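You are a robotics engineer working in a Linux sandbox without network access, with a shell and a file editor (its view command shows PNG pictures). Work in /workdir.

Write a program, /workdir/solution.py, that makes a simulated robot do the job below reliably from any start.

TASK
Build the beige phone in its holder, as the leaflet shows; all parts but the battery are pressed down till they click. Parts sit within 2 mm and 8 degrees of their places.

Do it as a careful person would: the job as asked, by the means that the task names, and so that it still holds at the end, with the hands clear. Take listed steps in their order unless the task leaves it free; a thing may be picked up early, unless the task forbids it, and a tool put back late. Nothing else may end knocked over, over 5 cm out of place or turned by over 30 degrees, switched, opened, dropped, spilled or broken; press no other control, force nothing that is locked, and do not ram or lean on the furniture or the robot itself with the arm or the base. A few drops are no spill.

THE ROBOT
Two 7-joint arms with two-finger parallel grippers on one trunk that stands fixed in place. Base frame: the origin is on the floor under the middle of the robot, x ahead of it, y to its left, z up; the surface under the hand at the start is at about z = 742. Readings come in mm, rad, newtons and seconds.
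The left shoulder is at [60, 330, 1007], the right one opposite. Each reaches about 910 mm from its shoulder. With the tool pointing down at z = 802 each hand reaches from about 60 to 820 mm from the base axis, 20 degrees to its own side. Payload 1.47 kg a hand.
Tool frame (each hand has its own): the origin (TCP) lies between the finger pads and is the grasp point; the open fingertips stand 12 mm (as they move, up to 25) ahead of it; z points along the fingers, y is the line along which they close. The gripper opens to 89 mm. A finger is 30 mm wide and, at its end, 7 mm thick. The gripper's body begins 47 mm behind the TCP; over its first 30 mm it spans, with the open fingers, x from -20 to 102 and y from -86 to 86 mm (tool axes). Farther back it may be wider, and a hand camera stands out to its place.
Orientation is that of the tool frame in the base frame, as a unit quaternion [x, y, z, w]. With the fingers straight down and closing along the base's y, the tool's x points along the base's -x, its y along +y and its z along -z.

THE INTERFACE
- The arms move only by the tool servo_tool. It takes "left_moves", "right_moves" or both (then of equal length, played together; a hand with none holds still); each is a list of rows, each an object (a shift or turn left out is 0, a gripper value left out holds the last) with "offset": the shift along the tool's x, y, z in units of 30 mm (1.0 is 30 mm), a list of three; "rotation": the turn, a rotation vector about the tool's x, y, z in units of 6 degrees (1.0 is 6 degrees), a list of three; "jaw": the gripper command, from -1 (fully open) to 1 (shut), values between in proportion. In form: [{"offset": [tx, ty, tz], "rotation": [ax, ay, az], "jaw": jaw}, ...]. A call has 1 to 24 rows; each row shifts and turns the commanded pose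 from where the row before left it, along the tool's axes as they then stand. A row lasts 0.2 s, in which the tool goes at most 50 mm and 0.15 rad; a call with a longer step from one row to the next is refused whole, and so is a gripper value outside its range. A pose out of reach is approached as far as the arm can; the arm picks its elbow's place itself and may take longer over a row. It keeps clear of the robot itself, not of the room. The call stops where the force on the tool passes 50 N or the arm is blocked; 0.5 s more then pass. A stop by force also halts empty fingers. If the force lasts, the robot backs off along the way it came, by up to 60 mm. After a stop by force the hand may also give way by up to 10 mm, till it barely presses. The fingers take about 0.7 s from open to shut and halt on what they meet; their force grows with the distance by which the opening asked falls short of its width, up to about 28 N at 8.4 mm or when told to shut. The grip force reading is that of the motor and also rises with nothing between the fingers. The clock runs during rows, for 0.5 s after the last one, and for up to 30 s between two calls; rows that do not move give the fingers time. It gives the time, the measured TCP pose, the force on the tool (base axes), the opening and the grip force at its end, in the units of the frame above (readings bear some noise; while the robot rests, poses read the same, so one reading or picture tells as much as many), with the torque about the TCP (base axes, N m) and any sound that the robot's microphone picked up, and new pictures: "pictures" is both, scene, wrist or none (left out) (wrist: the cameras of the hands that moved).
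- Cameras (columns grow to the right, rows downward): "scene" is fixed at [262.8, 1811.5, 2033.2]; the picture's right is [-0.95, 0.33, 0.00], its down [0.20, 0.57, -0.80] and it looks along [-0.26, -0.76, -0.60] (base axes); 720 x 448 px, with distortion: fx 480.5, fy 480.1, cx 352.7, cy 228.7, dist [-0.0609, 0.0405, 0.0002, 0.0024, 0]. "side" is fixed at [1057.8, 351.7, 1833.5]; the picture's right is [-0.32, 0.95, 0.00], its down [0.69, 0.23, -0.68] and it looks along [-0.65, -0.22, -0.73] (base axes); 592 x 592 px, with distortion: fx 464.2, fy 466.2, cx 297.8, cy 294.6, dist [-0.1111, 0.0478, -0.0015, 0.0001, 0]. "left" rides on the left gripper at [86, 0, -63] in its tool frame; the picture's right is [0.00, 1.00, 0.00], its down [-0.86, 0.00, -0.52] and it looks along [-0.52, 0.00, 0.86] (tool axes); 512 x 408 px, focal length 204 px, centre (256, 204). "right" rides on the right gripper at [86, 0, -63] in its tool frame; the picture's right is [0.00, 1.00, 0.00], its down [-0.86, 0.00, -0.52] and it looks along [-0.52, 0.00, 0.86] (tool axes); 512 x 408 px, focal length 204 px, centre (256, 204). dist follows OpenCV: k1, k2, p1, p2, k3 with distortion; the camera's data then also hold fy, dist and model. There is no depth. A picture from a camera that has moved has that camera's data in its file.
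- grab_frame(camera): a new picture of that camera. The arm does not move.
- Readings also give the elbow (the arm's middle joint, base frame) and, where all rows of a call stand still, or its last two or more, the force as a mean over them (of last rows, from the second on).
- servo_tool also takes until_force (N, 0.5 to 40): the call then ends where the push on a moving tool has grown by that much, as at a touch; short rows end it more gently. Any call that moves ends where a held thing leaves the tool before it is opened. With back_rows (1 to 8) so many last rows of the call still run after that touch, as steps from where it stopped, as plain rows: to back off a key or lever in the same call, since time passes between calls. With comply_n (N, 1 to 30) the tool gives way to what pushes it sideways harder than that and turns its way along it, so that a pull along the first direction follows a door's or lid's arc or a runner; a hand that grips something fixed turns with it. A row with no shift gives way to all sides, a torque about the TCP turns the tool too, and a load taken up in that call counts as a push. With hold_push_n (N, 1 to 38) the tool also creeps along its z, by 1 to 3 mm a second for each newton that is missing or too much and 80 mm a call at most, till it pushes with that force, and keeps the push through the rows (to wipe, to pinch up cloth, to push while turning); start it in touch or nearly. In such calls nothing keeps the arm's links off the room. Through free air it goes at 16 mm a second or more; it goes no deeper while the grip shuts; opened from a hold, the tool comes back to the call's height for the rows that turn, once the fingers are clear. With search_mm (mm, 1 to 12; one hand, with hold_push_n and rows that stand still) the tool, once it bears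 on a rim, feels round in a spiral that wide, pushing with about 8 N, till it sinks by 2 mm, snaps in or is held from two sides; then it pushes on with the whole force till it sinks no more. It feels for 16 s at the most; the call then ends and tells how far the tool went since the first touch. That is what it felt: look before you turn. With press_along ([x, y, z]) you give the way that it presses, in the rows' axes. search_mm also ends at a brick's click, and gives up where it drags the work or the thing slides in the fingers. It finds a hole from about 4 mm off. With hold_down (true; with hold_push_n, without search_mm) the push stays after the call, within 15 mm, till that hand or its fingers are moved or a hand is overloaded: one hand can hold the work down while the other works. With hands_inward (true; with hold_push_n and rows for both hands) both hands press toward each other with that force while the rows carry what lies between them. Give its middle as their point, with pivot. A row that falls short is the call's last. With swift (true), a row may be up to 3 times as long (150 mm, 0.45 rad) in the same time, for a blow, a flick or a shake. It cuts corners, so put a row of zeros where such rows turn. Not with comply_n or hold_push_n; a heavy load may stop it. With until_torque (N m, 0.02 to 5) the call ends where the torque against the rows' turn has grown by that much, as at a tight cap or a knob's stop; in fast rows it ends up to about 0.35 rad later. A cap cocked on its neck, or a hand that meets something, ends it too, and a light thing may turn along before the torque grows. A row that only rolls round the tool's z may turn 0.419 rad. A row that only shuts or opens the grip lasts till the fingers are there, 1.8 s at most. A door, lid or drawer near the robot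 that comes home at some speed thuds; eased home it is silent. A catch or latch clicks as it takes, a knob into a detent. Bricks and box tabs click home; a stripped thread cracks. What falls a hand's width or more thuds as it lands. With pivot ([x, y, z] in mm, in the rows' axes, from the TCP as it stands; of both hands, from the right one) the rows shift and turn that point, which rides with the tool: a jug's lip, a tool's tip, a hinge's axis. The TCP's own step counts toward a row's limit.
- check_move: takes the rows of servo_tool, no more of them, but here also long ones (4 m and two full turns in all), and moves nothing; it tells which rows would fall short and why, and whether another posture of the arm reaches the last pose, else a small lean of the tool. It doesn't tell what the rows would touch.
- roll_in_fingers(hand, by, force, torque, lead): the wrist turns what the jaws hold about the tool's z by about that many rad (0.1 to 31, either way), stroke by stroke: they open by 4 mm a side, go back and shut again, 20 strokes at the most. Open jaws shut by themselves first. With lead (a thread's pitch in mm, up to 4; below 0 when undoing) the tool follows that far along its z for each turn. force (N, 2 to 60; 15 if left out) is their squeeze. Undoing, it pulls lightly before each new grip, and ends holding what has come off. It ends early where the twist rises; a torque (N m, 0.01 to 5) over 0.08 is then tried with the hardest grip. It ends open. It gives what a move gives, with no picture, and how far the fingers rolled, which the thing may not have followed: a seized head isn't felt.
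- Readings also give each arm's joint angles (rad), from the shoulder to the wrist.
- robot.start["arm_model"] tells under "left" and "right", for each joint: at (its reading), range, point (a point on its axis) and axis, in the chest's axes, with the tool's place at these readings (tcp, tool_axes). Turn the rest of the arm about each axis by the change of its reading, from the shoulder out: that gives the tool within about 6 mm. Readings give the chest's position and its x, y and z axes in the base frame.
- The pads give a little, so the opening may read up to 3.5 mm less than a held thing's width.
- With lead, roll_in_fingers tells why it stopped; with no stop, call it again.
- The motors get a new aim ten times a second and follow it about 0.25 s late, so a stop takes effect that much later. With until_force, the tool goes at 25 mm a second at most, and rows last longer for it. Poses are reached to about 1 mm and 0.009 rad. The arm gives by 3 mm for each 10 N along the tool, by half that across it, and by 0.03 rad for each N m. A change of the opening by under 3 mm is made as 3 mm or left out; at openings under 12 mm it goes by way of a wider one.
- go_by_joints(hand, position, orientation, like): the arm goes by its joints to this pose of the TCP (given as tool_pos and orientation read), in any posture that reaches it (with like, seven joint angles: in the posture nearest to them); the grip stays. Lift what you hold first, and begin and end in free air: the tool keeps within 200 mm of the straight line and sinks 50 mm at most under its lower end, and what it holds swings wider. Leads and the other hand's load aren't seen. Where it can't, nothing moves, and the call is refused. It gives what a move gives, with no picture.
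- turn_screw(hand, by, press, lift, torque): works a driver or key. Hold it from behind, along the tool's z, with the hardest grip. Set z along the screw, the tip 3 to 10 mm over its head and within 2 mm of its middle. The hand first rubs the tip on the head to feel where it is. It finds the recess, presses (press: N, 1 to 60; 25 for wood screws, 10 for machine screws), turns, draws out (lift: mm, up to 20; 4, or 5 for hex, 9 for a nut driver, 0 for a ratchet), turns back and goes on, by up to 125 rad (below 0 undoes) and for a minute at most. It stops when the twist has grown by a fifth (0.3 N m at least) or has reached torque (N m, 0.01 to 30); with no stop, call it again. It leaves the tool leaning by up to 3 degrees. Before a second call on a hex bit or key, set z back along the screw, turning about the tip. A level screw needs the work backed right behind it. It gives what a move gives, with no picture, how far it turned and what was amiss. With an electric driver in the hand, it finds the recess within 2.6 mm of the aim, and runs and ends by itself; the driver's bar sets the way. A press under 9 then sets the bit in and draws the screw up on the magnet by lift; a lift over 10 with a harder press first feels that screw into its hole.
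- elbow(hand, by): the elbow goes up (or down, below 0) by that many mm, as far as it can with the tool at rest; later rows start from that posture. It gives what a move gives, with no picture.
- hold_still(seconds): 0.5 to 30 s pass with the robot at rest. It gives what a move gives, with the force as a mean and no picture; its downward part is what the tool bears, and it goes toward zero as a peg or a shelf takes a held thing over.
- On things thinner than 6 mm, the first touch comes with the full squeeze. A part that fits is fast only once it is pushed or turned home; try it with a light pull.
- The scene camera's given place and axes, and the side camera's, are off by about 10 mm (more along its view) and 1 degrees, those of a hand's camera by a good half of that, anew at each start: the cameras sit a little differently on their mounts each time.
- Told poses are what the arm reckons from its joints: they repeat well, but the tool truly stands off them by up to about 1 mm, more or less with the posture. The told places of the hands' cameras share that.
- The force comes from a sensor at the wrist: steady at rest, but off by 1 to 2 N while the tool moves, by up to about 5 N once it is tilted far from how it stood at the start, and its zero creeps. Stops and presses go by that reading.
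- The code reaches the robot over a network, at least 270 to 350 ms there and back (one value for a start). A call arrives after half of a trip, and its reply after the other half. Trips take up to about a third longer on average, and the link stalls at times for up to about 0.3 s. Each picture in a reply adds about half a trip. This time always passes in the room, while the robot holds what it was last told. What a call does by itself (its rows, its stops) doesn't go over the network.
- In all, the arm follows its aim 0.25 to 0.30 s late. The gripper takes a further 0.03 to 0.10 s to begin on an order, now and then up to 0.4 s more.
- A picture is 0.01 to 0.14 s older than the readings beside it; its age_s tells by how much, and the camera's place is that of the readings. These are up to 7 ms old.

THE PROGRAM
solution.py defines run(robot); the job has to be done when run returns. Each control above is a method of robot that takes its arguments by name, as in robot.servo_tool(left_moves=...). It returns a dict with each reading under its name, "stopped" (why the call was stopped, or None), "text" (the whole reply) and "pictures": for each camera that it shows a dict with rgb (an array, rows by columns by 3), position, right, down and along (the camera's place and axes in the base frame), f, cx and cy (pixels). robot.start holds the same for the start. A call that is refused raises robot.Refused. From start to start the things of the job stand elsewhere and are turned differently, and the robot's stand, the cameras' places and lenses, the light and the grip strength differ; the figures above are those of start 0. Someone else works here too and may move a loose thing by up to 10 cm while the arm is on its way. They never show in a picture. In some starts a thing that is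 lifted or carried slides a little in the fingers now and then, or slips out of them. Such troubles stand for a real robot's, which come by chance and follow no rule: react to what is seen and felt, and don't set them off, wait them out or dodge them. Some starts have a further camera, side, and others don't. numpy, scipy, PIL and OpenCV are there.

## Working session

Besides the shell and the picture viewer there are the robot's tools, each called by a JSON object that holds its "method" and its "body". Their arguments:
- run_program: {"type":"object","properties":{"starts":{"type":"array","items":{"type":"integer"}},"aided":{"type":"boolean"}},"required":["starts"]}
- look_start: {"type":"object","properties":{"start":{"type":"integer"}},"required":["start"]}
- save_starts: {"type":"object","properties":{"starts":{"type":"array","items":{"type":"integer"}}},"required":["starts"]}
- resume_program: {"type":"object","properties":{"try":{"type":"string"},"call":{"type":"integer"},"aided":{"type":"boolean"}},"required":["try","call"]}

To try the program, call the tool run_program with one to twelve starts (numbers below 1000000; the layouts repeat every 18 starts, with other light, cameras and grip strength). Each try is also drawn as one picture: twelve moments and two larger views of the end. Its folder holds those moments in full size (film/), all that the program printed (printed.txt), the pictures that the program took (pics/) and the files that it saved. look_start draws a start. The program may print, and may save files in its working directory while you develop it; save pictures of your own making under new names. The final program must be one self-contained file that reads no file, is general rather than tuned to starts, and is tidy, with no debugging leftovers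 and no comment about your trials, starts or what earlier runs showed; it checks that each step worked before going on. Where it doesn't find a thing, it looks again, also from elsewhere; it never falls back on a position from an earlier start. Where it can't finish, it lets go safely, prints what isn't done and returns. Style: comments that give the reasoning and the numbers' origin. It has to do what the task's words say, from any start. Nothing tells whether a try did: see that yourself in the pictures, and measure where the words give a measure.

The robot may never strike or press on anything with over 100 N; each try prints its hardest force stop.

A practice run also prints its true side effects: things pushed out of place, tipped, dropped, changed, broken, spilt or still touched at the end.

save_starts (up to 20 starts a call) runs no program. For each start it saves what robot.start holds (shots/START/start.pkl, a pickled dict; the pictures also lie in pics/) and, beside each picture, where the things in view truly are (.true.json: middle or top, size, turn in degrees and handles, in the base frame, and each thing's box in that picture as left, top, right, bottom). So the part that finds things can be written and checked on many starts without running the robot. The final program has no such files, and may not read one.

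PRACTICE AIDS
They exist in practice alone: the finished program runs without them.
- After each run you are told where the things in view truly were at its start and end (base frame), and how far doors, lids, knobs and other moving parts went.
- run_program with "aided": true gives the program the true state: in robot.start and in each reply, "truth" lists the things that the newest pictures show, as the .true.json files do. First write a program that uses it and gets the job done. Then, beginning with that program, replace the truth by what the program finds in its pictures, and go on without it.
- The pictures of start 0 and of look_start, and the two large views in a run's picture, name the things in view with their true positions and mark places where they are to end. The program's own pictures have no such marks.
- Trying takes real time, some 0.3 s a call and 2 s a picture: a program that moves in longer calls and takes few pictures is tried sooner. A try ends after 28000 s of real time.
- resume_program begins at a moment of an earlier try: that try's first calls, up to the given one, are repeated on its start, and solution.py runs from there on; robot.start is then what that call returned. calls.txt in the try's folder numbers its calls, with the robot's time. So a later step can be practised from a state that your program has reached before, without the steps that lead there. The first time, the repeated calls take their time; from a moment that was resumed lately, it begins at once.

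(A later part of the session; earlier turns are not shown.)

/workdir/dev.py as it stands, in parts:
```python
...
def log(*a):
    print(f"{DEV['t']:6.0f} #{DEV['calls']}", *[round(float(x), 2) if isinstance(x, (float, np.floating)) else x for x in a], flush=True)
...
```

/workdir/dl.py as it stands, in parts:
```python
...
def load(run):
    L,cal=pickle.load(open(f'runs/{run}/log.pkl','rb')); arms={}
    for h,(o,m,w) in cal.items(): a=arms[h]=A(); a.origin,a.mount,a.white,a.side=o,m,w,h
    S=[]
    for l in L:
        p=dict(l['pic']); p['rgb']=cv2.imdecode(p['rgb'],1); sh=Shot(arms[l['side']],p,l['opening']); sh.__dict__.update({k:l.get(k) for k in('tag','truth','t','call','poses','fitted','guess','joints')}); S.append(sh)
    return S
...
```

```bash
cd /workdir && cat > t50.py <<'EOF'
import pickle,sys,numpy as np
run=sys.argv[1]; names=sys.argv[2].split(',')
shots,cal=pickle.load(open(f'runs/{run}/log.pkl','rb'))
last={}
for s in shots:
    out=[]
    for n in names:
        t=s['truth'].get(n)
        if t is None: continue
        v=(tuple(t['centre']),t['yaw'],t['tilt'])
        if last.get(n)!=v: out.append(f"{n}: {v}"); last[n]=v
    if out: print(round(s['t']),s['call'],s['tag'],'|',' ; '.join(out))
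print(shots[-1]['truth'][names[0]])
EOF
python3 t50.py 024_start23 "main board,front camera,earpiece,flex cable,upper cover,back shell,port board" | cut -c1-250; sed -n '252,372p' runs/024_start23/out.txt | grep -v "elbow\|unwind\|park\|STATE\|direct" | sed 's/  */ /g' | cut -c1-150
```

```text
24 6 cal | main board: ((518.0, -119.0, 744.0), -110.0, 0) ; earpiece: ((560.0, 8.0, 746.0), -150.0, 90) ; flex cable: ((700.0, 146.0, 747.0), 53.0, 8) ; upper cover: ((721.0, 357.0, 745.0), -27.0, 0) ; back shell: ((829.0, 182.0, 751.0), -143.0, 0) 
38 12 cal | front camera: ((632.0, -110.0, 745.0), -142.0, 180)
266 111 down:port board | port board: ((622.0, 97.0, 769.0), -135.0, 0)
273 116 port board | port board: ((622.0, 96.0, 769.0), -135.0, 0)
308 134 FITTED:port board | port board: ((622.0, 97.0, 768.0), -135.0, 0)
350 154 down:main board | main board: ((694.0, 14.0, 769.0), -135.0, 0)
388 174 FITTED:main board | main board: ((694.0, 14.0, 768.0), -135.0, 0)
426 190 down:front camera | front camera: ((594.0, -78.0, 745.0), -45.0, 179)
435 195 front camera | front camera: ((594.0, -78.0, 745.0), -45.0, 180)
473 212 down:front camera | front camera: ((604.0, -67.0, 746.0), 135.0, 111)
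485 218 front camera | front camera: ((603.0, -68.0, 746.0), 135.0, 90)
518 233 down:front camera | front camera: ((594.0, -78.0, 746.0), 135.0, 21)
529 238 front camera | front camera: ((593.0, -79.0, 745.0), 135.0, 0)
559 252 down:front camera | front camera: ((721.0, 8.0, 769.0), 134.0, 1)
566 257 front camera | front camera: ((721.0, 8.0, 769.0), 134.0, 0)
602 275 FITTED:front camera | front camera: ((721.0, 8.0, 768.0), 134.0, 0)
641 294 down:earpiece | earpiece: ((530.0, 91.0, 746.0), 175.0, 21)
653 300 earpiece | earpiece: ((530.0, 93.0, 745.0), 175.0, 0)
686 315 down:earpiece | earpiece: ((707.0, -7.0, 771.0), -135.0, 1)
695 320 earpiece | main board: ((694.0, 15.0, 769.0), -136.0, 0) ; earpiece: ((706.0, -6.0, 769.0), -133.0, 0)
734 339 FITTED:earpiece | earpiece: ((706.0, -6.0, 768.0), -133.0, 0)
856 398 down:main camera | main board: ((693.0, 15.0, 769.0), -134.0, 0)
864 403 main camera | main board: ((693.0, 14.0, 769.0), -129.0, 0)
1206 584 down:flex cable | main board: ((693.0, 14.0, 769.0), -130.0, 1) ; flex cable: ((656.0, 58.0, 774.0), 46.0, 2)
1214 589 flex cable | main board: ((693.0, 14.0, 769.0), -130.0, 0) ; flex cable: ((658.0, 58.0, 771.0), 45.0, 0)
1242 605 FITTED:flex cable | flex cable: ((657.0, 59.0, 771.0), 45.0, 0)
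1320 646 FITTED:lower cover | flex cable: ((657.0, 59.0, 772.0), 45.0, 2)
1368 666 down:upper cover | main board: ((694.0, 14.0, 769.0), -130.0, 0) ; upper cover: ((699.0, 9.0, 775.0), -135.0, 1)
1376 671 upper cover | flex cable: ((657.0, 59.0, 771.0), 45.0, 2) ; upper cover: ((698.0, 10.0, 772.0), -136.0, 2)
1430 699 upper cover | main board: ((693.0, 14.0, 769.0), -130.0, 0) ; flex cable: ((657.0, 58.0, 771.0), 45.0, 2) ; upper cover: ((698.0, 9.0, 772.0), -134.0, 2)
1466 717 FITTED:upper cover | main board: ((693.0, 14.0, 769.0), -131.0, 0) ; port board: ((622.0, 97.0, 767.0), -135.0, 0)
1501 732 down:back shell | flex cable: ((657.0, 59.0, 771.0), 45.0, 1) ; back shell: ((669.0, 53.0, 777.0), -135.0, 0)
1508 736 back shell | flex cable: ((657.0, 59.0, 771.0), 45.0, 2) ; upper cover: ((699.0, 9.0, 773.0), -134.0, 1) ; back shell: ((669.0, 53.0, 777.0), -135.0, 1)
1545 755 FITTED:back shell | main board: ((694.0, 14.0, 769.0), -134.0, 0) ; flex cable: ((657.0, 59.0, 771.0), 45.0, 1) ; upper cover: ((698.0, 9.0, 773.0), -134.0, 1) ; back shell: ((668.0, 53.0, 777.0), -135.0, 1)
1579 772 down:camera window | upper cover: ((699.0, 9.0, 772.0), -135.0, 1) ; back shell: ((668.0, 54.0, 777.0), -135.0, 1)
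1586 777 camera window | upper cover: ((699.0, 9.0, 773.0), -136.0, 1) ; back shell: ((668.0, 53.0, 777.0), -135.0, 1)
1621 795 FITTED:camera window | flex cable: ((657.0, 59.0, 771.0), 46.0, 1) ; upper cover: ((699.0, 9.0, 773.0), -137.0, 1)
{'name': 'new main board', 'centre': [694.0, 14.0, 769.0], 'size': [44.0, 31.0, 4.0], 'yaw': -134.0, 'tilt': 0, 'foot_top_z': [767.0, 771.0], 't': 1620.8}
 1187 #574 close flex cable [-89. -42.4 2. ] 8 t11 score 5.0 err [-0.9 1.2 0.5] yaw -0 true tilt 8 exp 5.0 other 5.0 mark 
 1187 #574 MOVE flex cable left cost 8.9 w 13 pick [97. 7. 11.] put [90. 6. -0.] tw -18 -20 tip [ 0. 61.3 1.9] goal [ 3.6 -10.9 26.6] 0
 1198 #579 grip flex cable miss [-0.1 -0.3 0.5] width 14.0 / 13
 1205 #583 touch 2.29 off [-0.4 0.6 2.4]
 1206 #584 down flex cable err [-2.5 2. 0.5] yaw -1 true tilt 2
 1217 #591 close flex cable [ 3.3 -11. 26.1] 0 t0 score 2.8 err [-1.1 -0.1 0.7] yaw -0 true tilt 0 exp 2.8 other 2.8 mark 
 1217 #591 press flex cable left cost 0.02 [105. 0. -0.] [ 0. 0. 24.5]
 1227 #596 [-0.1 -0.4 0.7] [ 0.2 -0.2 0.1]
 1229 #597 [-0.4 0.1 0.5] [ 0.3 -0.7 2.5]
 1231 #598 [-0.4 0.3 0.3] [ 1. -1.4 5.2]
 1232 #599 [-0.3 0.4 0.2] [ 0.8 -2.7 7.8]
 1234 #600 [-0.2 0.4 0.1] [ 1. -2.6 10. ]
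 1236 #601 [-0.3 0.4 0. ] [ 1.2 -2.2 11.9]
 1238 #602 HEARD snap
 1238 #602 [-0.2 -0. -0.2] [ 0.3 -1. 13.6]
 1239 #603 HEARD pop
 1242 #605 FITTED flex cable err [-0.8 1.4 -0.4] yaw -0 true tilt 0
 1255 #611 close lower cover [-175.4 -122.5 -2.3] 144 t11 score 7.5 err [-1.3 0.6 0.3] yaw 0 true tilt 10 exp 7.5 other 7.5 mark 
 1255 #611 MOVE lower cover left cost 0.75 w 52 pick [-126. -5. 0.] put [90. 6. -0.] tw 103 -24 tip [0. 0.2 3.5] goal [ 0. -62.4 25.7] 0
 1266 #617 grip lower cover miss [ 0.5 -0.2 1.1] width 52.0 / 52
 1277 #621 touch 1.28 off [ 0.5 -0.6 1.5]
 1278 #622 down lower cover err [-0.4 -0.5 0.6] yaw -0 true tilt 0
 1291 #629 close lower cover [ 0.5 -62.4 24.3] 0 t0 score 2.9 err [-0.4 0.2 -1. ] yaw -0 true tilt 0 exp 2.9 other 2.9 mark 
 1291 #629 press lower cover left cost 0.03 [180. 0. -0.] [ 0. 0. 24.5]
 1304 #636 [ 0. -0.4 1.7] [-0. 0. 0.2]
 1305 #637 [-0.2 -0.1 1.6] [ 0.4 -0.7 3. ]
 1307 #638 [-0.4 -0.1 1.4] [ 1.2 -1.3 5.8]
 1309 #639 [-0.3 0. 1.4] [ 0.8 -2.3 8.8]
 1310 #640 [-0.3 0. 1.3] [ 1.2 -2.3 11.3]
 1312 #641 [-0.2 -0.1 1.2] [ 0.9 -2.6 14.9]
 1314 #642 [-0.3 -0.1 1.1] [ 1.2 -2.3 17.2]
 1316 #643 HEARD snap
 1316 #643 [-0. -0.8 0. ] [ 0.2 -1.6 18.3]
 1320 #646 FITTED lower cover err [-0.2 0.8 -0.3] yaw -0 true tilt 0
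 1336 #652 close upper cover [-251.7 -176.9 -0.3] 108 t0 score 4.6 err [-0.3 1.2 0.3] yaw -0 true tilt 0 exp 4.6 other 4.6 mark 
 1336 #652 MOVE upper cover left cost 1.45 w 48 pick [-162. 3. -0.] put [90. 3. -0.] tw 62 -19 tip [-0. -6. 2.7] goal [ 8.8 52.3 27.1] 0
 1352 #659 grip upper cover miss [-0.2 -0.5 0.2] width 48.0 / 48
 1366 #665 touch 2.17 off [-0.1 0.3 3.8]
 1368 #666 down upper cover err [-1.3 -0.2 -0. ] yaw -0 true tilt 1
 1383 #674 close upper cover [ 8.6 51.8 25.9] -1 t0 score 3.4 err [-1.3 0.5 -0.5] yaw -0 true tilt 2 exp 3.4 other 3.4 mark 
 1383 #674 press upper cover left cost 0.77 [15. 0. -0.] [ 0. -4.5 24.5]
 1395 #679 [-0.1 0.1 2.4] [0.2 0.2 0.4]
 1396 #680 [-0.2 0.3 2. ] [ 0.4 -0.8 2.8]
 1398 #681 [-0.2 0.6 1.9] [-0.1 -1.9 5.2]
 1400 #682 [-0.5 0.6 1.9] [ 0.1 -2. 8. ]
 1402 #683 [-0.5 0.6 1.8] [ 0.2 -1.2 9.9]
 1403 #684 [-0.5 0.5 1.7] [ 0.4 -0.7 11.9]
 1405 #685 [-0.5 0.5 1.7] [ 0.9 -2.1 14.5]
 1407 #686 [-0.5 0.4 1.6] [ 1.1 -1.7 16.6]
 1408 #687 [-0.5 0.4 1.6] [ 0.6 -2.9 18.9]
 1410 #688 [-0.5 0.3 1.5] [ 0.8 -2.1 20.3]
 1412 #689 [-0.5 0.3 1.5] [ 0.8 -1.1 22.2]
 1414 #690 [-0.5 0.3 1.4] [ 0.3 -2.3 24.6]
 1415 #691 [-0.5 0.3 1.2] [ 0.9 -3.1 27.9]
 1417 #692 [-0.5 -0. 1.2] [ 0.5 0.2 29.1]
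 1419 #693 [-0.5 0.1 1.2] [ 1.5 -3.9 32.6]
 1420 #694 [-0.4 -0.1 1.2] [ 0.4 -1.3 33.2]
 1435 #701 close upper cover [ 8.7 52.2 26.3] 0 t0 score 3.2 err [-1.9 0.1 -0. ] yaw -1 true tilt 2 exp 3.2 other 3.1 mark 
 1435 #701 press upper cover left cost 1.11 [60. 0. -0.] [ 9. 0. 24.5]
 1451 #708 [0.3 0. 2.2] [-0. -0.1 1.3]
 1453 #709 [0.3 0. 1.9] [ 0.1 -0.8 3. ]
 1454 #710 [ 0.2 -0. 1.8] [ 0.4 -0.1 5.1]
 1456 #711 [ 0.3 -0. 1.8] [-0.1 -1.3 7.3]
 1458 #712 [ 0.1 -0. 1.5] [ 0.7 -3.8 11.2]
 1460 #713 [ 0.1 -0.2 1.4] [ 0.4 -0.8 12.4]
 1461 #714 HEARD snap, pop
 1461 #714 [-0.1 -0.2 1.3] [ 0.8 -2. 14.9]
 1463 #715 HEARD pop, snap
 1466 #717 FITTED upper cover err [-1.8 0.3 -2.4] yaw -1 true tilt 2
 1480 #723 close back shell [-205.4 21.8 -0.3] -8 t0 score 6.9 err [-1.2 -0.3 0.6] yaw -1 true tilt 0 exp 6.9 other 6.9 mark 
 1480 #723 MOVE back shell left cost 1.88 w 72 pick [82. 24. -0.] put [90. 24. -0.] tw -49 -25 tip [-0. -1. 6.5] goal [-0.4 0.2 25. ] 0
 1491 #727 grip back shell miss [-0. -0.5 0.1] width 72.0 / 72
 1500 #731 touch -0.3 off [-0. 0.3 -0.3]
 1501 #732 down back shell err [-0.6 0.1 -0.4] yaw 0 true tilt 0
 1513 #738 close back shell [-1. 0.4 24.7] 0 t0 score 5.2 err [-1.1 0. -0.4] yaw -0 true tilt 1 exp 5.2 other 5.2 mark 
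 1513 #738 press back shell left cost 0.04 [45. 0. -0.] [ 0. 0. 24.5]
 1525 #743 [ 0.1 -0.6 1.6] [0.2 0.1 0.3]
 1527 #744 [-0. -0.1 1.3] [ 0.6 -1.1 3.1]
 1528 #745 [0.1 0.1 1.3] [ 1.2 -2.8 6.1]
 1530 #746 [-0. 0.3 1.2] [ 0.2 -0.5 8.6]
 1532 #747 [-0.1 0.3 1.1] [ 0.8 -2.1 11.6]
 1534 #748 [-0. 0.1 1.1] [-0. -1.3 13.7]
 1535 #749 [-0.1 0.2 1.1] [ 1.5 -3.3 16.7]
 1537 #750 [-0.1 0.1 1. ] [ 0.7 -2.2 18.4]
 1538 #751 [-0.1 -0.1 0.9] [ 0.8 -1.7 20.2]
 1540 #752 HEARD snap
 1540 #752 [ 0.5 -0.4 0.4] [ 0.3 -0.5 21.5]
 1542 #753 HEARD pop
 1545 #755 FITTED back shell err [-1.2 0.5 -1.6] yaw -0 true tilt 1
 1557 #760 close camera window [-110.3 -146.2 7.3] 173 t0 score 4.1 err [-1. -0.1 0.3] yaw -0 true tilt 0 exp 4.1 other 4.1 mark 
 1557 #760 MOVE camera window left cost 1.62 w 38 pick [173. 12. -0.] put [180. 12. -0.] tw 51 73 tip [ 3.1 -0. 0.9] goal [-23. 54.9 34.2] 0
 1569 #767 grip camera window miss [ 0.2 -0.6 0.2] width 37.5 / 38
 1578 #771 touch 1.63 off [-0.5 0.5 1.8]
 1579 #772 down camera window err [-0.9 1.2 0.8] yaw 0 true tilt 1
 1590 #779 close camera window [-22.8 55.1 34.5] -180 t12 score 5.0 err [-0.5 1. -1.6] yaw -0 true tilt 1 exp 5.0 other 5.1 mark 
 1590 #779 press camera window left cost 3.03 [165. 0. -4.] [12. -6. 24.5]
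 1604 #785 [ 0.2 -0.4 2. ] [ 0.3 -0.2 0.7]
 1606 #786 [-0.1 0.3 1.3] [ 0.4 -0.4 3.1]
 1607 #787 [-0.1 0.3 1.1] [ 0.8 -0.7 4.7]
 1609 #788 [0.1 0.5 0.8] [ 0.4 -1.9 6.7]
 1611 #789 [0.2 0.5 0.8] [ 0.5 -1.2 8.7]
 1612 #790 [0.2 0.5 0.6] [ 1.1 -2.8 11.3]
 1614 #791 [0.3 0.5 0.5] [ 1.3 -2.4 13.3]
 1616 #792 HEARD snap
 1616 #792 [ 0.6 0.2 -0.4] [ 0.9 -1.4 14.1]
 1621 #795 FITTED camera window err [-0.4 0.8 -1.5] yaw -1 true tilt 1
 1625 #796 END cpu 106.9
```

```bash
cd /workdir && sed -n '310,320p' runs/024_start23/calls.txt | cut -c1-300; ls runs/024_start23 runs/024_start23/film | head -30; python3 - <<'EOF'
import pickle
s=pickle.load(open('/workdir/shots/5/start.pkl','rb'))
print(s['text'][:1500])
EOF
```

```text
310 675.2 s servo_tool
311 676.7 s servo_tool
312 680.6 s servo_tool
313 682.3 s servo_tool
314 684.6 s servo_tool
315 685.7 s servo_tool
316 687.2 s servo_tool
317 688.7 s servo_tool
318 692.0 s servo_tool
319 694.1 s servo_tool
320 695.2 s servo_tool
runs/024_start23:
calls.txt
film
film.png
log.pkl
out.txt
pics
printed.txt
solution.py
states.pkl

runs/024_start23/film:
00_0s.png
01_53s.png
02_88s.png
03_148s.png
04_248s.png
05_388s.png
06_536s.png
07_740s.png
08_915s.png
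09_1128s.png
10_1324s.png
11_1625s.png
time_s: 0.0
left_tool_pos: [404.2, 226.4, 1052.7]
left_orientation: [0.0, 1.0, 0.0, 0.0]
left_force: [0.0, 0.0, 0.0]
left_torque: [0.0, 0.0, 0.0]
left_gripper_width: 88.8
left_finger_force: 0.0
left_joint angles: [0.789, -0.449, -0.4, 2.189, -0.173, 1.374, -2.683]
left_elbow: [16.0, 403.9, 1291.9]
right_tool_pos: [386.5, -60.1, 1059.1]
right_orientation: [-0.001, 1.0, 0.0, 0.0]
right_force: [0.0, 0.0, 0.0]
right_torque: [0.0, 0.0, 0.0]
right_gripper_width: 88.8
right_finger_force: 0.1
right_joint angles: [0.7, -0.19, -0.007, 1.979, -0.002, 1.353, -2.45]
right_elbow: [57.9, -333.0, 1305.0]
chest position: [-0.1, -0.0, 1007.0]
chest axes: [[1.0, 0.0002, 0.0], [-0.0002, 1.0, 0.0], [0.0, 0.0, 1.0]]
```

```bash
cd /workdir && cat src/g_plan.py
```

```text
# ---------------------------------------------------------------------------------------------
# Planning. Each choice is made by trying many poses of the hand against a map of heights.
# Costs have no unit: 1 is a slight drawback, and 5 a serious one.
# ---------------------------------------------------------------------------------------------
LEAST_LEAN, MOST_LEAN = -30, 66  # beyond these the camera or the wrist meets the table
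MOST_DROP = 3.0                  # a part let go this far above its pocket still finds its way in
SURE_BITE = 4.0                  # heights are good to 1 mm, and the pads' last 1.5 mm slide off an edge
NEXT_KIT = [box(-420, -312, -204, -85, 0, 26, 'black'), box(-420, -312, -85, 42, 0, 15, 'black'),
            box(-420, -296, 42, 140, 0, 90, 'black')]  # what lies on the grey mat
GRIP_ROOM, RELEASE_ROOM = 8.0, 5.0  # how much wider than the part the fingers open
SQUEEZE = 5.0                    # closing this far past its width holds with 17 N; the full 28 N shoots thin parts out


def grid_points(*ranges):
    return np.stack(combinations(*ranges), 1)


BODY = np.concatenate([  # the palm, the camera, the wrist, and all places that the sixth joint may take
    grid_points([-20, 0, 20], np.linspace(-86, 86, 13), [-47]), grid_points([50, 75, 102], np.linspace(-40, 40, 5), [-47]),
    grid_points([115], np.linspace(-40, 40, 5), [-77]),
    *[towards(np.arange(0, 360, 30)) * (45, 60, 0) - back * UP for back in (77, 110, 150, 200)],
    towards(np.arange(0, 360, 20)) * (WRIST_OFFSET + 50) - WRIST_BEHIND_TCP * UP])


def finger_points(narrow, wide):
    """Points on the fingers, at all openings between these two."""
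    half, across = FINGER_HALF_WIDTH, np.linspace(narrow / 2, wide / 2 + FINGER_THICKNESS, 5 + int((wide - narrow) / 16))
    one = np.concatenate([
        grid_points(np.linspace(-half, half, 11), across, [0]), grid_points([-half, half], across[::2], [-3, -7, -12, -20]),
        *[grid_points([-half, 0, half], [wide / 2 + thickness], [-back]) for back, thickness in ((12, 9), (25, 16), (50, 45))]])
    return np.r_[one, one * (1, -1, 1)] + max(tip_depth(narrow), tip_depth(wide)) * UP


def cheapest(costs, further_costs, batch_size=1000):
    """The index and the value of the least sum. The further costs are dear, and are worked out only as needed."""
    order = np.argsort(costs)[:np.isfinite(costs).sum()]
    best, least = None, np.inf
    for first in range(0, len(order), batch_size):
        batch = order[first:first + batch_size]
        if costs[batch[0]] >= least:
            break
        sums = costs[batch] + further_costs(batch)
        if sums.min() < least:
            best, least = batch[sums.argmin()], sums.min()
    return best, least


def barred(wrong):
    return np.where(wrong, np.inf, 0.0)


class Room:
    """Where the hand may go among these things. The leaflet's foot is taken to stand at y = `leaflet`."""

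    def __init__(self, things, leaflet):
        heights = Heights([*things, (NEXT_KIT, np.eye(4))], BARE_BENCH)
        y = Heights.LOW[1] + Heights.STEP * np.arange(len(heights.map), dtype=np.float32)
        heights.map = np.maximum(heights.map, 1.75 * (y[:, None] - np.float32(leaflet)))  # it leans back by 30 degrees
        self.tight, self.easy, self.wide = (heights.grown(by) for by in (0.5, 2.0, 8.0))

    def body_cost(self, tools):
        gap = self.wide.gaps(tools, BODY)
        return barred(gap < 3) + np.maximum(12 - gap, 0) / 9

    def way(self, arm, goal, opening):
        """Poses that take the hand, and what it holds, up and across to above the goal."""
        points = np.r_[BODY, finger_points(*sorted((opening, arm.opening)))]
        if arm.load:
            points = np.r_[points, carry(arm.load[1], arm.load[0].fine.points)]
        way = arm.sweep_to(goal)
        for _ in range(3):
            beyond = np.maximum(-arm.spare_reach(way[1:-1]) - 3, 0)
            way[1:-1, :3, 3] -= beyond[:, None] * towards(bearing(arm.flanges(way[1:-1])))
            # It passes 12 mm over what is known, and over any part that may have come to lie in the way.
            gaps = np.minimum(self.wide.gaps(way, points), carry_all(way, points)[..., 2].min(1) - 16)
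            needed = way[:, 2, 3] + 12 - gaps
            # Humps only: it never dips between two things that it has to clear.
            humps = np.minimum(np.maximum.accumulate(needed), np.maximum.accumulate(needed[::-1])[::-1])
            way[:, 2, 3] = np.maximum(way[:, 2, 3], cv2.dilate(humps, np.ones(3)).ravel())
        return way

    def view_cost(self, tools):
        """Open fingers stay well above what is known, and above any part that may have come to lie there."""
        fingers = finger_points(FULL_OPENING, FULL_OPENING)
        return barred((self.wide.gaps(tools, np.r_[BODY, fingers]) < 10) | (carry_all(tools, fingers)[..., 2].min(1) < 22))

    def view_like(self, arm, camera, heading, lean):
        """The pose with the camera as nearly so as the arm can, and its cost."""
        back, up, aside, more, tilt = combinations(range(0, 330, 15), (0, 30, 60), range(-60, 61, 20), (0, 10, 20), range(0, 31, 6))
        outward = towards(bearing(camera - arm.shoulder))
        rotations = (Rotation.from_rotvec(np.cross(outward, UP) * tilt[:, None], degrees=True).as_matrix()
                     @ tool_turn(heading + aside, lean + more))
        tools = poses_of(rotations, camera + up[:, None] * UP - back[:, None] * outward - rotations @ arm.mount[:3, 3])
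        costs = back / 10 + up / 15 + np.abs(aside) / 15 + more / 8 + tilt / 10 + arm.strain(tools)
        best, cost = cheapest(costs, lambda batch: self.view_cost(tools[batch]))
        return tools[best], cost

    def close_view(self, arm, part, earlier):
        """The best pose for a close look at the part, from another side than the earlier ones, and its cost."""
        middle = carry(part.pose, part.middle)
        heading, lean, behind, height = combinations(range(0, 360, 20), (-24, -12, 0, 15, 30, 45), range(-50, 51, 10),
                                                     (55, 70, 85, 100, 120, 150, 190))
        lines = towards(heading) * np.tan(np.radians(behind))[:, None] + UP  # from the part to the camera
        rotations, length = tool_turn(heading, lean), height * np.linalg.norm(lines, axis=1)
        tools = poses_of(rotations, middle + lines * height[:, None] - rotations @ arm.mount[:3, 3])
        # The picture runs from 14 degrees ahead of the tool's axis to the palm, 60 degrees behind it.
        spread = np.degrees(np.arctan((0.4 * part.size[:2].max() + 10) / length))
        costs = barred((behind + lean < spread - 14) | (behind + lean > 60 - spread)) + length / 25 + arm.strain(tools)
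        costs += np.abs(arm.twist(tools) - arm.twist(arm.tool)) / 120
        if on_plate(middle):  # there its dark sides show best
            costs += np.maximum(40 - np.abs(behind), 0) / 8 + np.abs(np.cos(np.radians(heading))) * (abs(middle[1]) < 80)
        else:
            costs += np.maximum(np.abs(behind) - (30 if earlier else 5), 0) / 12
        for shot in earlier:
            other = shot.camera[:3, 3] - middle
            cosine = lines @ other / np.linalg.norm(lines, axis=1) / np.linalg.norm(other)
            costs += np.maximum(40 - np.degrees(np.arccos(np.clip(cosine, -1, 1))), 0) / 5
        rays = middle + lines[:, None] * np.arange(3, 40, 2)[:, None]
        costs += 2.5 * (self.easy.at(rays) > rays[..., 2]).sum(1)
        best, cost = cheapest(costs, lambda batch: self.view_cost(tools[batch]))
        return tools[best], cost

    def press_pose(self, arm, spot, radius, whim=0.0):
        """The best pose with the shut fingertips on this spot of a top, and its cost. `whim` varies the choice."""
        tilts = [(0, 0)] + [pair for tilt in (2, 4, 6, 9, 14, 20) for pair in ((tilt, 0), (0, tilt), (0, -tilt))]
        heading, tilt, x, y = combinations(range(0, 360, 15), range(len(tilts)), (0, 5, -5, 9, -9, 12, -12, -14),
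                                           (0, 2.5, -2.5, 4.5, -4.5, 6, -6))
        lean, roll = np.array(tilts)[tilt].T
        # Tilted fingertips bear beside the spot: with their lower edge, or on the rim of a small top.
        aside = np.minimum((lean > 0) * (FINGER_HALF_WIDTH + x) + (roll != 0) * (FINGER_THICKNESS - y * np.sign(roll)), radius)
        costs = ((x / (9 + radius)) ** 4 + (y / (1.5 + radius)) ** 4 + np.abs(x) / 50 + np.abs(y) / 20
                 + (lean + np.abs(roll)) / 3 + aside / 3 + whim * RANDOM.random(8)[heading // 45])
        rotations = tool_turn(heading, lean, roll)
        tools = poses_of(rotations, spot - np.einsum('hij,hj->hi', rotations, np.c_[x, y, np.full(len(x), tip_depth(0))]))
        costs += arm.strain(tools) + np.abs(arm.twist(tools) - arm.twist(arm.tool)) / 180
        fingers = finger_points(0, 0)

        def clearance(batch):
            return (barred(self.tight.gaps(tools[batch], fingers) < 0.3) + self.body_cost(tools[batch])
                    + 2 * (self.easy.gaps(tools[batch], fingers) < 0.3) + 0.3 * (self.wide.gaps(tools[batch], fingers) < 0.3))

        best, cost = cheapest(costs, clearance)
        return tools[best], cost


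class Grips:
    """The ways to take a part as it lies by one pair of faces: poses of the tool in the part's axes, with costs.

    The fingers may come `askew` to the faces by some degrees; as they close, they turn the part to `self.pose`."""

    def __init__(self, part, faces, room, askew=0):
        self.part, self.width, self.room = part, faces.width, room
        centre = pose(None, carry(part.pose, (faces.x, faces.y, 0)))
        self.pose = centre @ pose(turn('z', askew)) @ inverse(centre) @ part.pose
        height, tip = faces.top - faces.foot, tip_depth(faces.width)
        spots = grid_points(np.linspace(-0.45, 0.45, 9) * faces.length, [0], np.linspace(-0.42, 0.42, 6) * height)
        middle = pose(turn('z', faces.angle + 90), (faces.x, faces.y, (faces.foot + faces.top) / 2))
        as_they_lie = inverse(self.pose @ middle) @ part.pose @ middle
        spots = np.array([carry(as_they_lie, spots + (0, side * faces.width / 2, 0)) for side in (-1, 1)])
        along, depth = combinations(np.arange(-21, 21.1, 1.5), np.arange(-4, 12, 0.5))
        tools, costs, self.slant = [np.zeros((0, 4, 4))], [np.zeros(0)], 0.0
        for heading, pitch in zip(*combinations((0, 180), range(0, 360, 3))):
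            rotation = tool_turn(heading, pitch)
            world = (self.pose @ middle)[:3, :3] @ rotation
            _, lean, roll = tool_angles(world)
            if world[2, 2] > 0 or not LEAST_LEAN <= lean <= MOST_LEAN or abs(world[2, 1]) > 0.62 or (abs(lean) > 16 and pitch % 6):
                continue
            # The share of the faces that lies well inside the pads, against what a sure grip needs.
            x, _, z = np.moveaxis(spots @ rotation, -1, 0)
            beside, ahead = FINGER_HALF_WIDTH - np.abs(x + along[:, None, None]), depth[:, None, None] - z
            cover = np.clip(np.minimum(beside, ahead) / 1.5, 0, 1).mean(2).min(1) * faces.length * height
            cover = np.clip(cover / (min(faces.length, 12) * min(height, 3)), 0.1, 1)
            bite = np.minimum(2 * beside, ahead).max(2).min(1) + 0.08 * height
            # Reaching far past the faces' lower edge gains nothing.
            down = -world[2]
            past = FINGER_HALF_WIDTH * abs(down[0]) - along * down[0] + depth * down[2] - (x * down[0] + z * down[2]).max()
            kept = (cover > 0.2) & (bite > 1.7) & (past < 5)
            tools.append(middle @ poses_of(rotation, -np.c_[along, 0 * along, tip - depth][kept] @ rotation.T))
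            costs.append((2 / cover - 2 + (np.maximum(SURE_BITE - bite, 0) / 1.2) ** 2 + np.maximum(past - 3, 0) / 5
                          + np.abs(along) / 40 + abs(lean) / 40 + abs(roll) / 20 + faces.cost)[kept])
            self.slant = abs(world[2, 1])
        self.tools, self.costs = np.concatenate(tools), np.concatenate(costs)
        self.opening = min(self.width + GRIP_ROOM * (1 + self.slant) + (self.width / 200 + 0.6) * abs(askew), FULL_OPENING)
        corners = grid_points([-FINGER_HALF_WIDTH, FINGER_HALF_WIDTH], [-self.width / 2 - 1, self.width / 2 + 1], [tip])
        kept = room.tight.gaps(self.pose @ self.tools, corners) > -0.3
        self.tools, self.costs = self.tools[kept], self.costs[kept]
        for failed in part.failed_grips:  # what failed is tried again only deeper, elsewhere, or for want of better
            tips, own = carry_all(self.tools, [tip * UP])[:, 0], carry(failed, tip * UP)
            self.costs += 2.5 * ((np.abs(self.tools[:, :3, 1] @ failed[:3, 1]) > 0.95) & (np.linalg.norm(tips - own, axis=1) < 25)
                                 & ((own - tips) @ part.pose[2, :3] < 1))
        self.crowding = np.full(len(self.tools), np.nan)

    def pick_costs(self, indices):
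        """What the things round the part add to the costs of these grips."""
        new = np.unique(indices[np.isnan(self.crowding[indices])])
        tools, fingers = self.pose @ self.tools[new], finger_points(self.width, self.opening)
        if len(new):
            self.crowding[new] = (barred(self.room.tight.gaps(tools, fingers) < -0.3) + self.room.body_cost(tools)
                                  + 2 * (self.room.easy.gaps(tools, fingers) < -0.3))
        return self.crowding[indices]


# A way to move a part: the tool's pose in the part's axes, and the part's first and last pose. A shove has no width.
Move = namedtuple('Move', 'cost arm width opening grip start goal to_place', defaults=[None] * 7)
NO_MOVE = Move(np.inf)


def move_to_place(grips, arm, room):
    """The best way for this arm to take the part straight to its place with one of these grips."""
    part = grips.part
    goals = part.rest @ poses_of(turn('z', np.arange(0, 360, max(part.period, 30))), np.zeros(3))
    which, goal = combinations(np.arange(len(grips.tools)), np.arange(len(goals)))
    tools = goals[goal] @ grips.tools[which]
    lean = tool_angles(tools)[1]
    costs = ((grips.costs + arm.strain(grips.pose @ grips.tools))[which] + arm.strain(tools) + np.abs(lean) / 30
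             + barred(tools[:, 2, 2] > 0))
    fingers = finger_points(grips.width, grips.width + RELEASE_ROOM)

    def drop(heights, batch):
        return np.maximum(-heights.gaps(tools[batch], fingers), 0)

    def clearance(batch):
        tight = drop(room.tight, batch)
        return (grips.pick_costs(which[batch]) + barred(tight > MOST_DROP) + 0.3 * tight
                + 0.3 * np.minimum(drop(room.easy, batch), 5) + room.body_cost(tools[batch]))

    best, cost = cheapest(costs, clearance)
    if best is None:
        return NO_MOVE
    return Move(cost, arm, grips.width, grips.opening, grips.tools[which[best]], grips.pose,
                shifted(goals[goal[best]], drop(room.tight, [best]) * UP), True)


def move_to_mat(grips, arm, spots, upper):
    """The best way for this arm to lay the part on the mat with this axis of it up."""
    part, room = grips.part, spots.room
    ups = upper @ grips.tools[:, :3, :3]
    if not len(ups) or abs(ups[0, 1]) > 0.3:
        return NO_MOVE
    wanted = np.degrees(np.arctan2(ups[:, 0], -ups[:, 2]))
    lean = np.clip(wanted, LEAST_LEAN, MOST_LEAN)
    # Let go aslant, a part falls onto its foot from up to 50 degrees off, but stays on a side only short of tipping.
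    short = np.abs(wanted - lean) / (32 if upper[2] else 0.65 * np.degrees(np.arctan(part.size[2] / part.size[:2].min())))
    hands = poses_of(tool_turn(0, lean), np.zeros(3))
    held = hands @ np.linalg.inv(grips.tools)
    lowest = carry_all(held, part.rough.hull)[..., 2].min(1)
    tips = -FINGER_HALF_WIDTH * np.abs(np.sin(np.radians(lean))) - tip_depth(grips.width) * np.cos(np.radians(lean))
    drop = np.maximum(lowest - tips, 0)
    costs = (grips.costs + arm.strain(grips.pose @ grips.tools) + barred((short > 1.2) | (drop > 4))
             + 4 * short ** 2 + drop ** 2 / 4)
    x, y, heading = combinations(range(-230, 231, 15), range(-185, 126, 15), range(0, 360, 20))
    fingers = finger_points(grips.width, grips.opening)
    for _ in range(6):
        best, cost = cheapest(costs, grips.pick_costs)
        if best is None:
            break
        lying = shifted(held[best], (drop[best] - lowest[best]) * UP - carry(held[best], part.middle) * (1, 1, 0))
        goals = poses_of(turn('z', heading), np.c_[x, y, 0 * x]) @ lying
        tools = goals @ grips.tools[best]
        spot, more = cheapest(
            arm.strain(tools) + distance(goals, part.pose) / 300 + spots.of_use(goals),
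            lambda batch: spots.of_ground(goals[batch]) + room.body_cost(tools[batch])
            + (barred(room.easy.gaps(tools[batch], fingers) < -0.5) if part.small else 0))
        if spot is not None:
            return Move(cost + more, arm, grips.width, grips.opening, grips.tools[best], grips.pose, goals[spot], False)
        costs[np.abs(lean - lean[best]) < 4] = np.inf
    return NO_MOVE


def shove(part, arm, spots, room):
    """The best way for this arm to push the part to a good spot with the shut fingertips."""
    body, fingers = carry(part.pose, part.fine.points), finger_points(0, 0)
    middle, top, lengths = body.mean(0), body[:, 2].max(), np.arange(0, 76, 3)
    # A large part that stands on its side is pushed high up, the way that topples it onto its foot.
    topple = not part.small and tilt_of(part.pose) > 60
    quarter, tilt, height, offset = combinations(range(0, 360, 90), (0, 15, 30, 45), top - np.arange(3, min(top, 20) + 1.1),
                                                 np.array([0, -0.25, 0.25]) * part.size[:2].min())
    best = NO_MOVE
    for way in range(0, 360, 15):
        axes = turn('z', way)  # ahead, aside, up
        path = poses_of(part.pose[:3, :3], part.pose[:3, 3] + lengths[:, None] * axes[:, 0])
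        gaps = room.tight.gaps(path, part.rough.hull)
        ends = barred(np.minimum.accumulate(gaps) < min(gaps[0], 0) - 1.2) + lengths / 30
        if topple:
            ends += barred((lengths < 15) | (axes[:, 0] @ part.pose[:3, 2] > -0.8))
        else:
            ends += spots.of_use(path) + np.minimum(spots.of_ground(path), 10) + 5 * (np.abs(path[:, :2, 3] + (0, 25)) > (235, 165)).any(1)
        end = ends.argmin()
        if ends[end] >= best.cost:
            continue
        # The fingertips trail, and start 4 mm behind whatever of the part is high enough to meet them.
        rotations = turn('y', tilt) @ tool_turn(quarter)
        tips, points = fingers @ rotations.transpose(0, 2, 1), (body - middle * (1, 1, 0)) @ axes
        lift = height - tips[..., 2].min(1)
        front = np.where(tips[..., 2] + lift[:, None] < top, tips[..., 0], -np.inf).max(1)
        abreast = np.abs(points[:, 1] - offset[:, None]) < tips[..., 1].max(1, keepdims=True)
        rear = np.where(abreast & (points[:, 2] > height[:, None] - 1), points[:, 0], 99).min(1)
        bite = np.where(abreast & (points[:, 0] < rear[:, None] + 6), points[:, 2], 0).max(1) - height
        starts = poses_of(axes @ rotations, np.c_[rear - 4 - front, offset, lift] @ axes.T + middle * (1, 1, 0))
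        strokes = np.linspace(0, lengths[end] + 4, 3 + end // 2)[:, None] * axes[:, 0]
        costs = (ends[end] + barred(bite < 1.5) + np.abs(np.minimum(bite, 9) - (4.5 if topple else 9)) / 3 + tilt / 20
                 + 1.5 * (offset != 0) + 0.5 * (quarter % 180 == 0)
                 + np.maximum(arm.strain(starts), arm.strain(shifted(starts, strokes[-1]))))
        index, cost = cheapest(costs, lambda batch: np.max(
            [barred(room.easy.gaps(tools, fingers) < 0.7) + room.body_cost(tools)
             for tools in (shifted(starts[batch], stroke) for stroke in strokes)], 0), 20)
        if cost < best.cost:
            goal = shifted(part.pose, strokes[-1])
            best = Move(cost, arm, None, 0, inverse(part.pose) @ starts[index], part.pose, goal, False)
    return best


class Spots:
    """Judges places on the mat to leave a part, if need be well away from something."""

    def __init__(self, part, arms, room, others, away_from=None):
        self.part, self.arms, self.room, self.away_from = part, arms, room, away_from
        # Other parts are drawn raised, so that they can be told from the pads.
        self.ground = Heights([(prisms, shifted(place, 20 * UP)) for prisms, place in others], BARE_BENCH).grown(6)
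        reach = [arm.spare_reach(pose(tool_turn(0), part.rest[:3, 3])) for arm in arms]
        self.fitters = [arm for arm, spare in zip(arms, reach) if spare >= min(max(reach), 10)]
        margin = 16 if part.small else 4  # room for the fingers when it is taken up again
        self.footprint = grid_points(*[np.linspace(-1, 1, int(size / 8) + 5) * (size / 2 + margin) for size in part.size[:2]], [0])

    def righting_grips(self, goals):
        """For a part on its side, the tool's pose that starts the quarter turn onto its foot; else None."""
        if self.part.small and not self.part.upper_side(goals[0])[2]:
            return poses_of(tool_turn(bearing(goals[:, :3, 2]), -15), goals[:, :3, 3] + 25 * UP)

    def of_use(self, goals):
        """The next step should be easy: righting it, or taking it to its place."""
        tools = self.righting_grips(goals)
        if tools is None:
            spare = np.max([arm.spare_reach(poses_of(tool_turn(0), goals[:, :3, 3])) for arm in self.fitters], 0)
            costs = np.maximum(40 - spare, 0) / 15 + np.abs(self.part.spin(goals)) / 120
        else:
            costs = np.min([np.minimum(arm.strain(tools), 8) for arm in self.arms], 0)
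        if self.away_from:
            wanted = 20 if self.away_from is self.part else (self.away_from.size.max() + self.part.size.max()) / 2 + 25
            costs += np.maximum(wanted - distance(goals, self.away_from.pose), 0)
        return costs

    def of_ground(self, goals):
        """Bare mat is best; a large part may also lie on pads."""
        flat = poses_of(turn('z', bearing(goals[:, :3, 0])), goals[:, :3, :3] @ self.part.middle + goals[:, :3, 3])
        under, tools = self.ground.at(carry_all(flat, self.footprint)), self.righting_grips(goals)
        return (barred((under.max(1) > 7.5) | (under.min(1) < 0)) + 4 * (under > 1).mean(1)
                + (under.max(1) > 1) * (5 if self.part.small else 1) + (0 if tools is None else self.room.body_cost(tools)))
```

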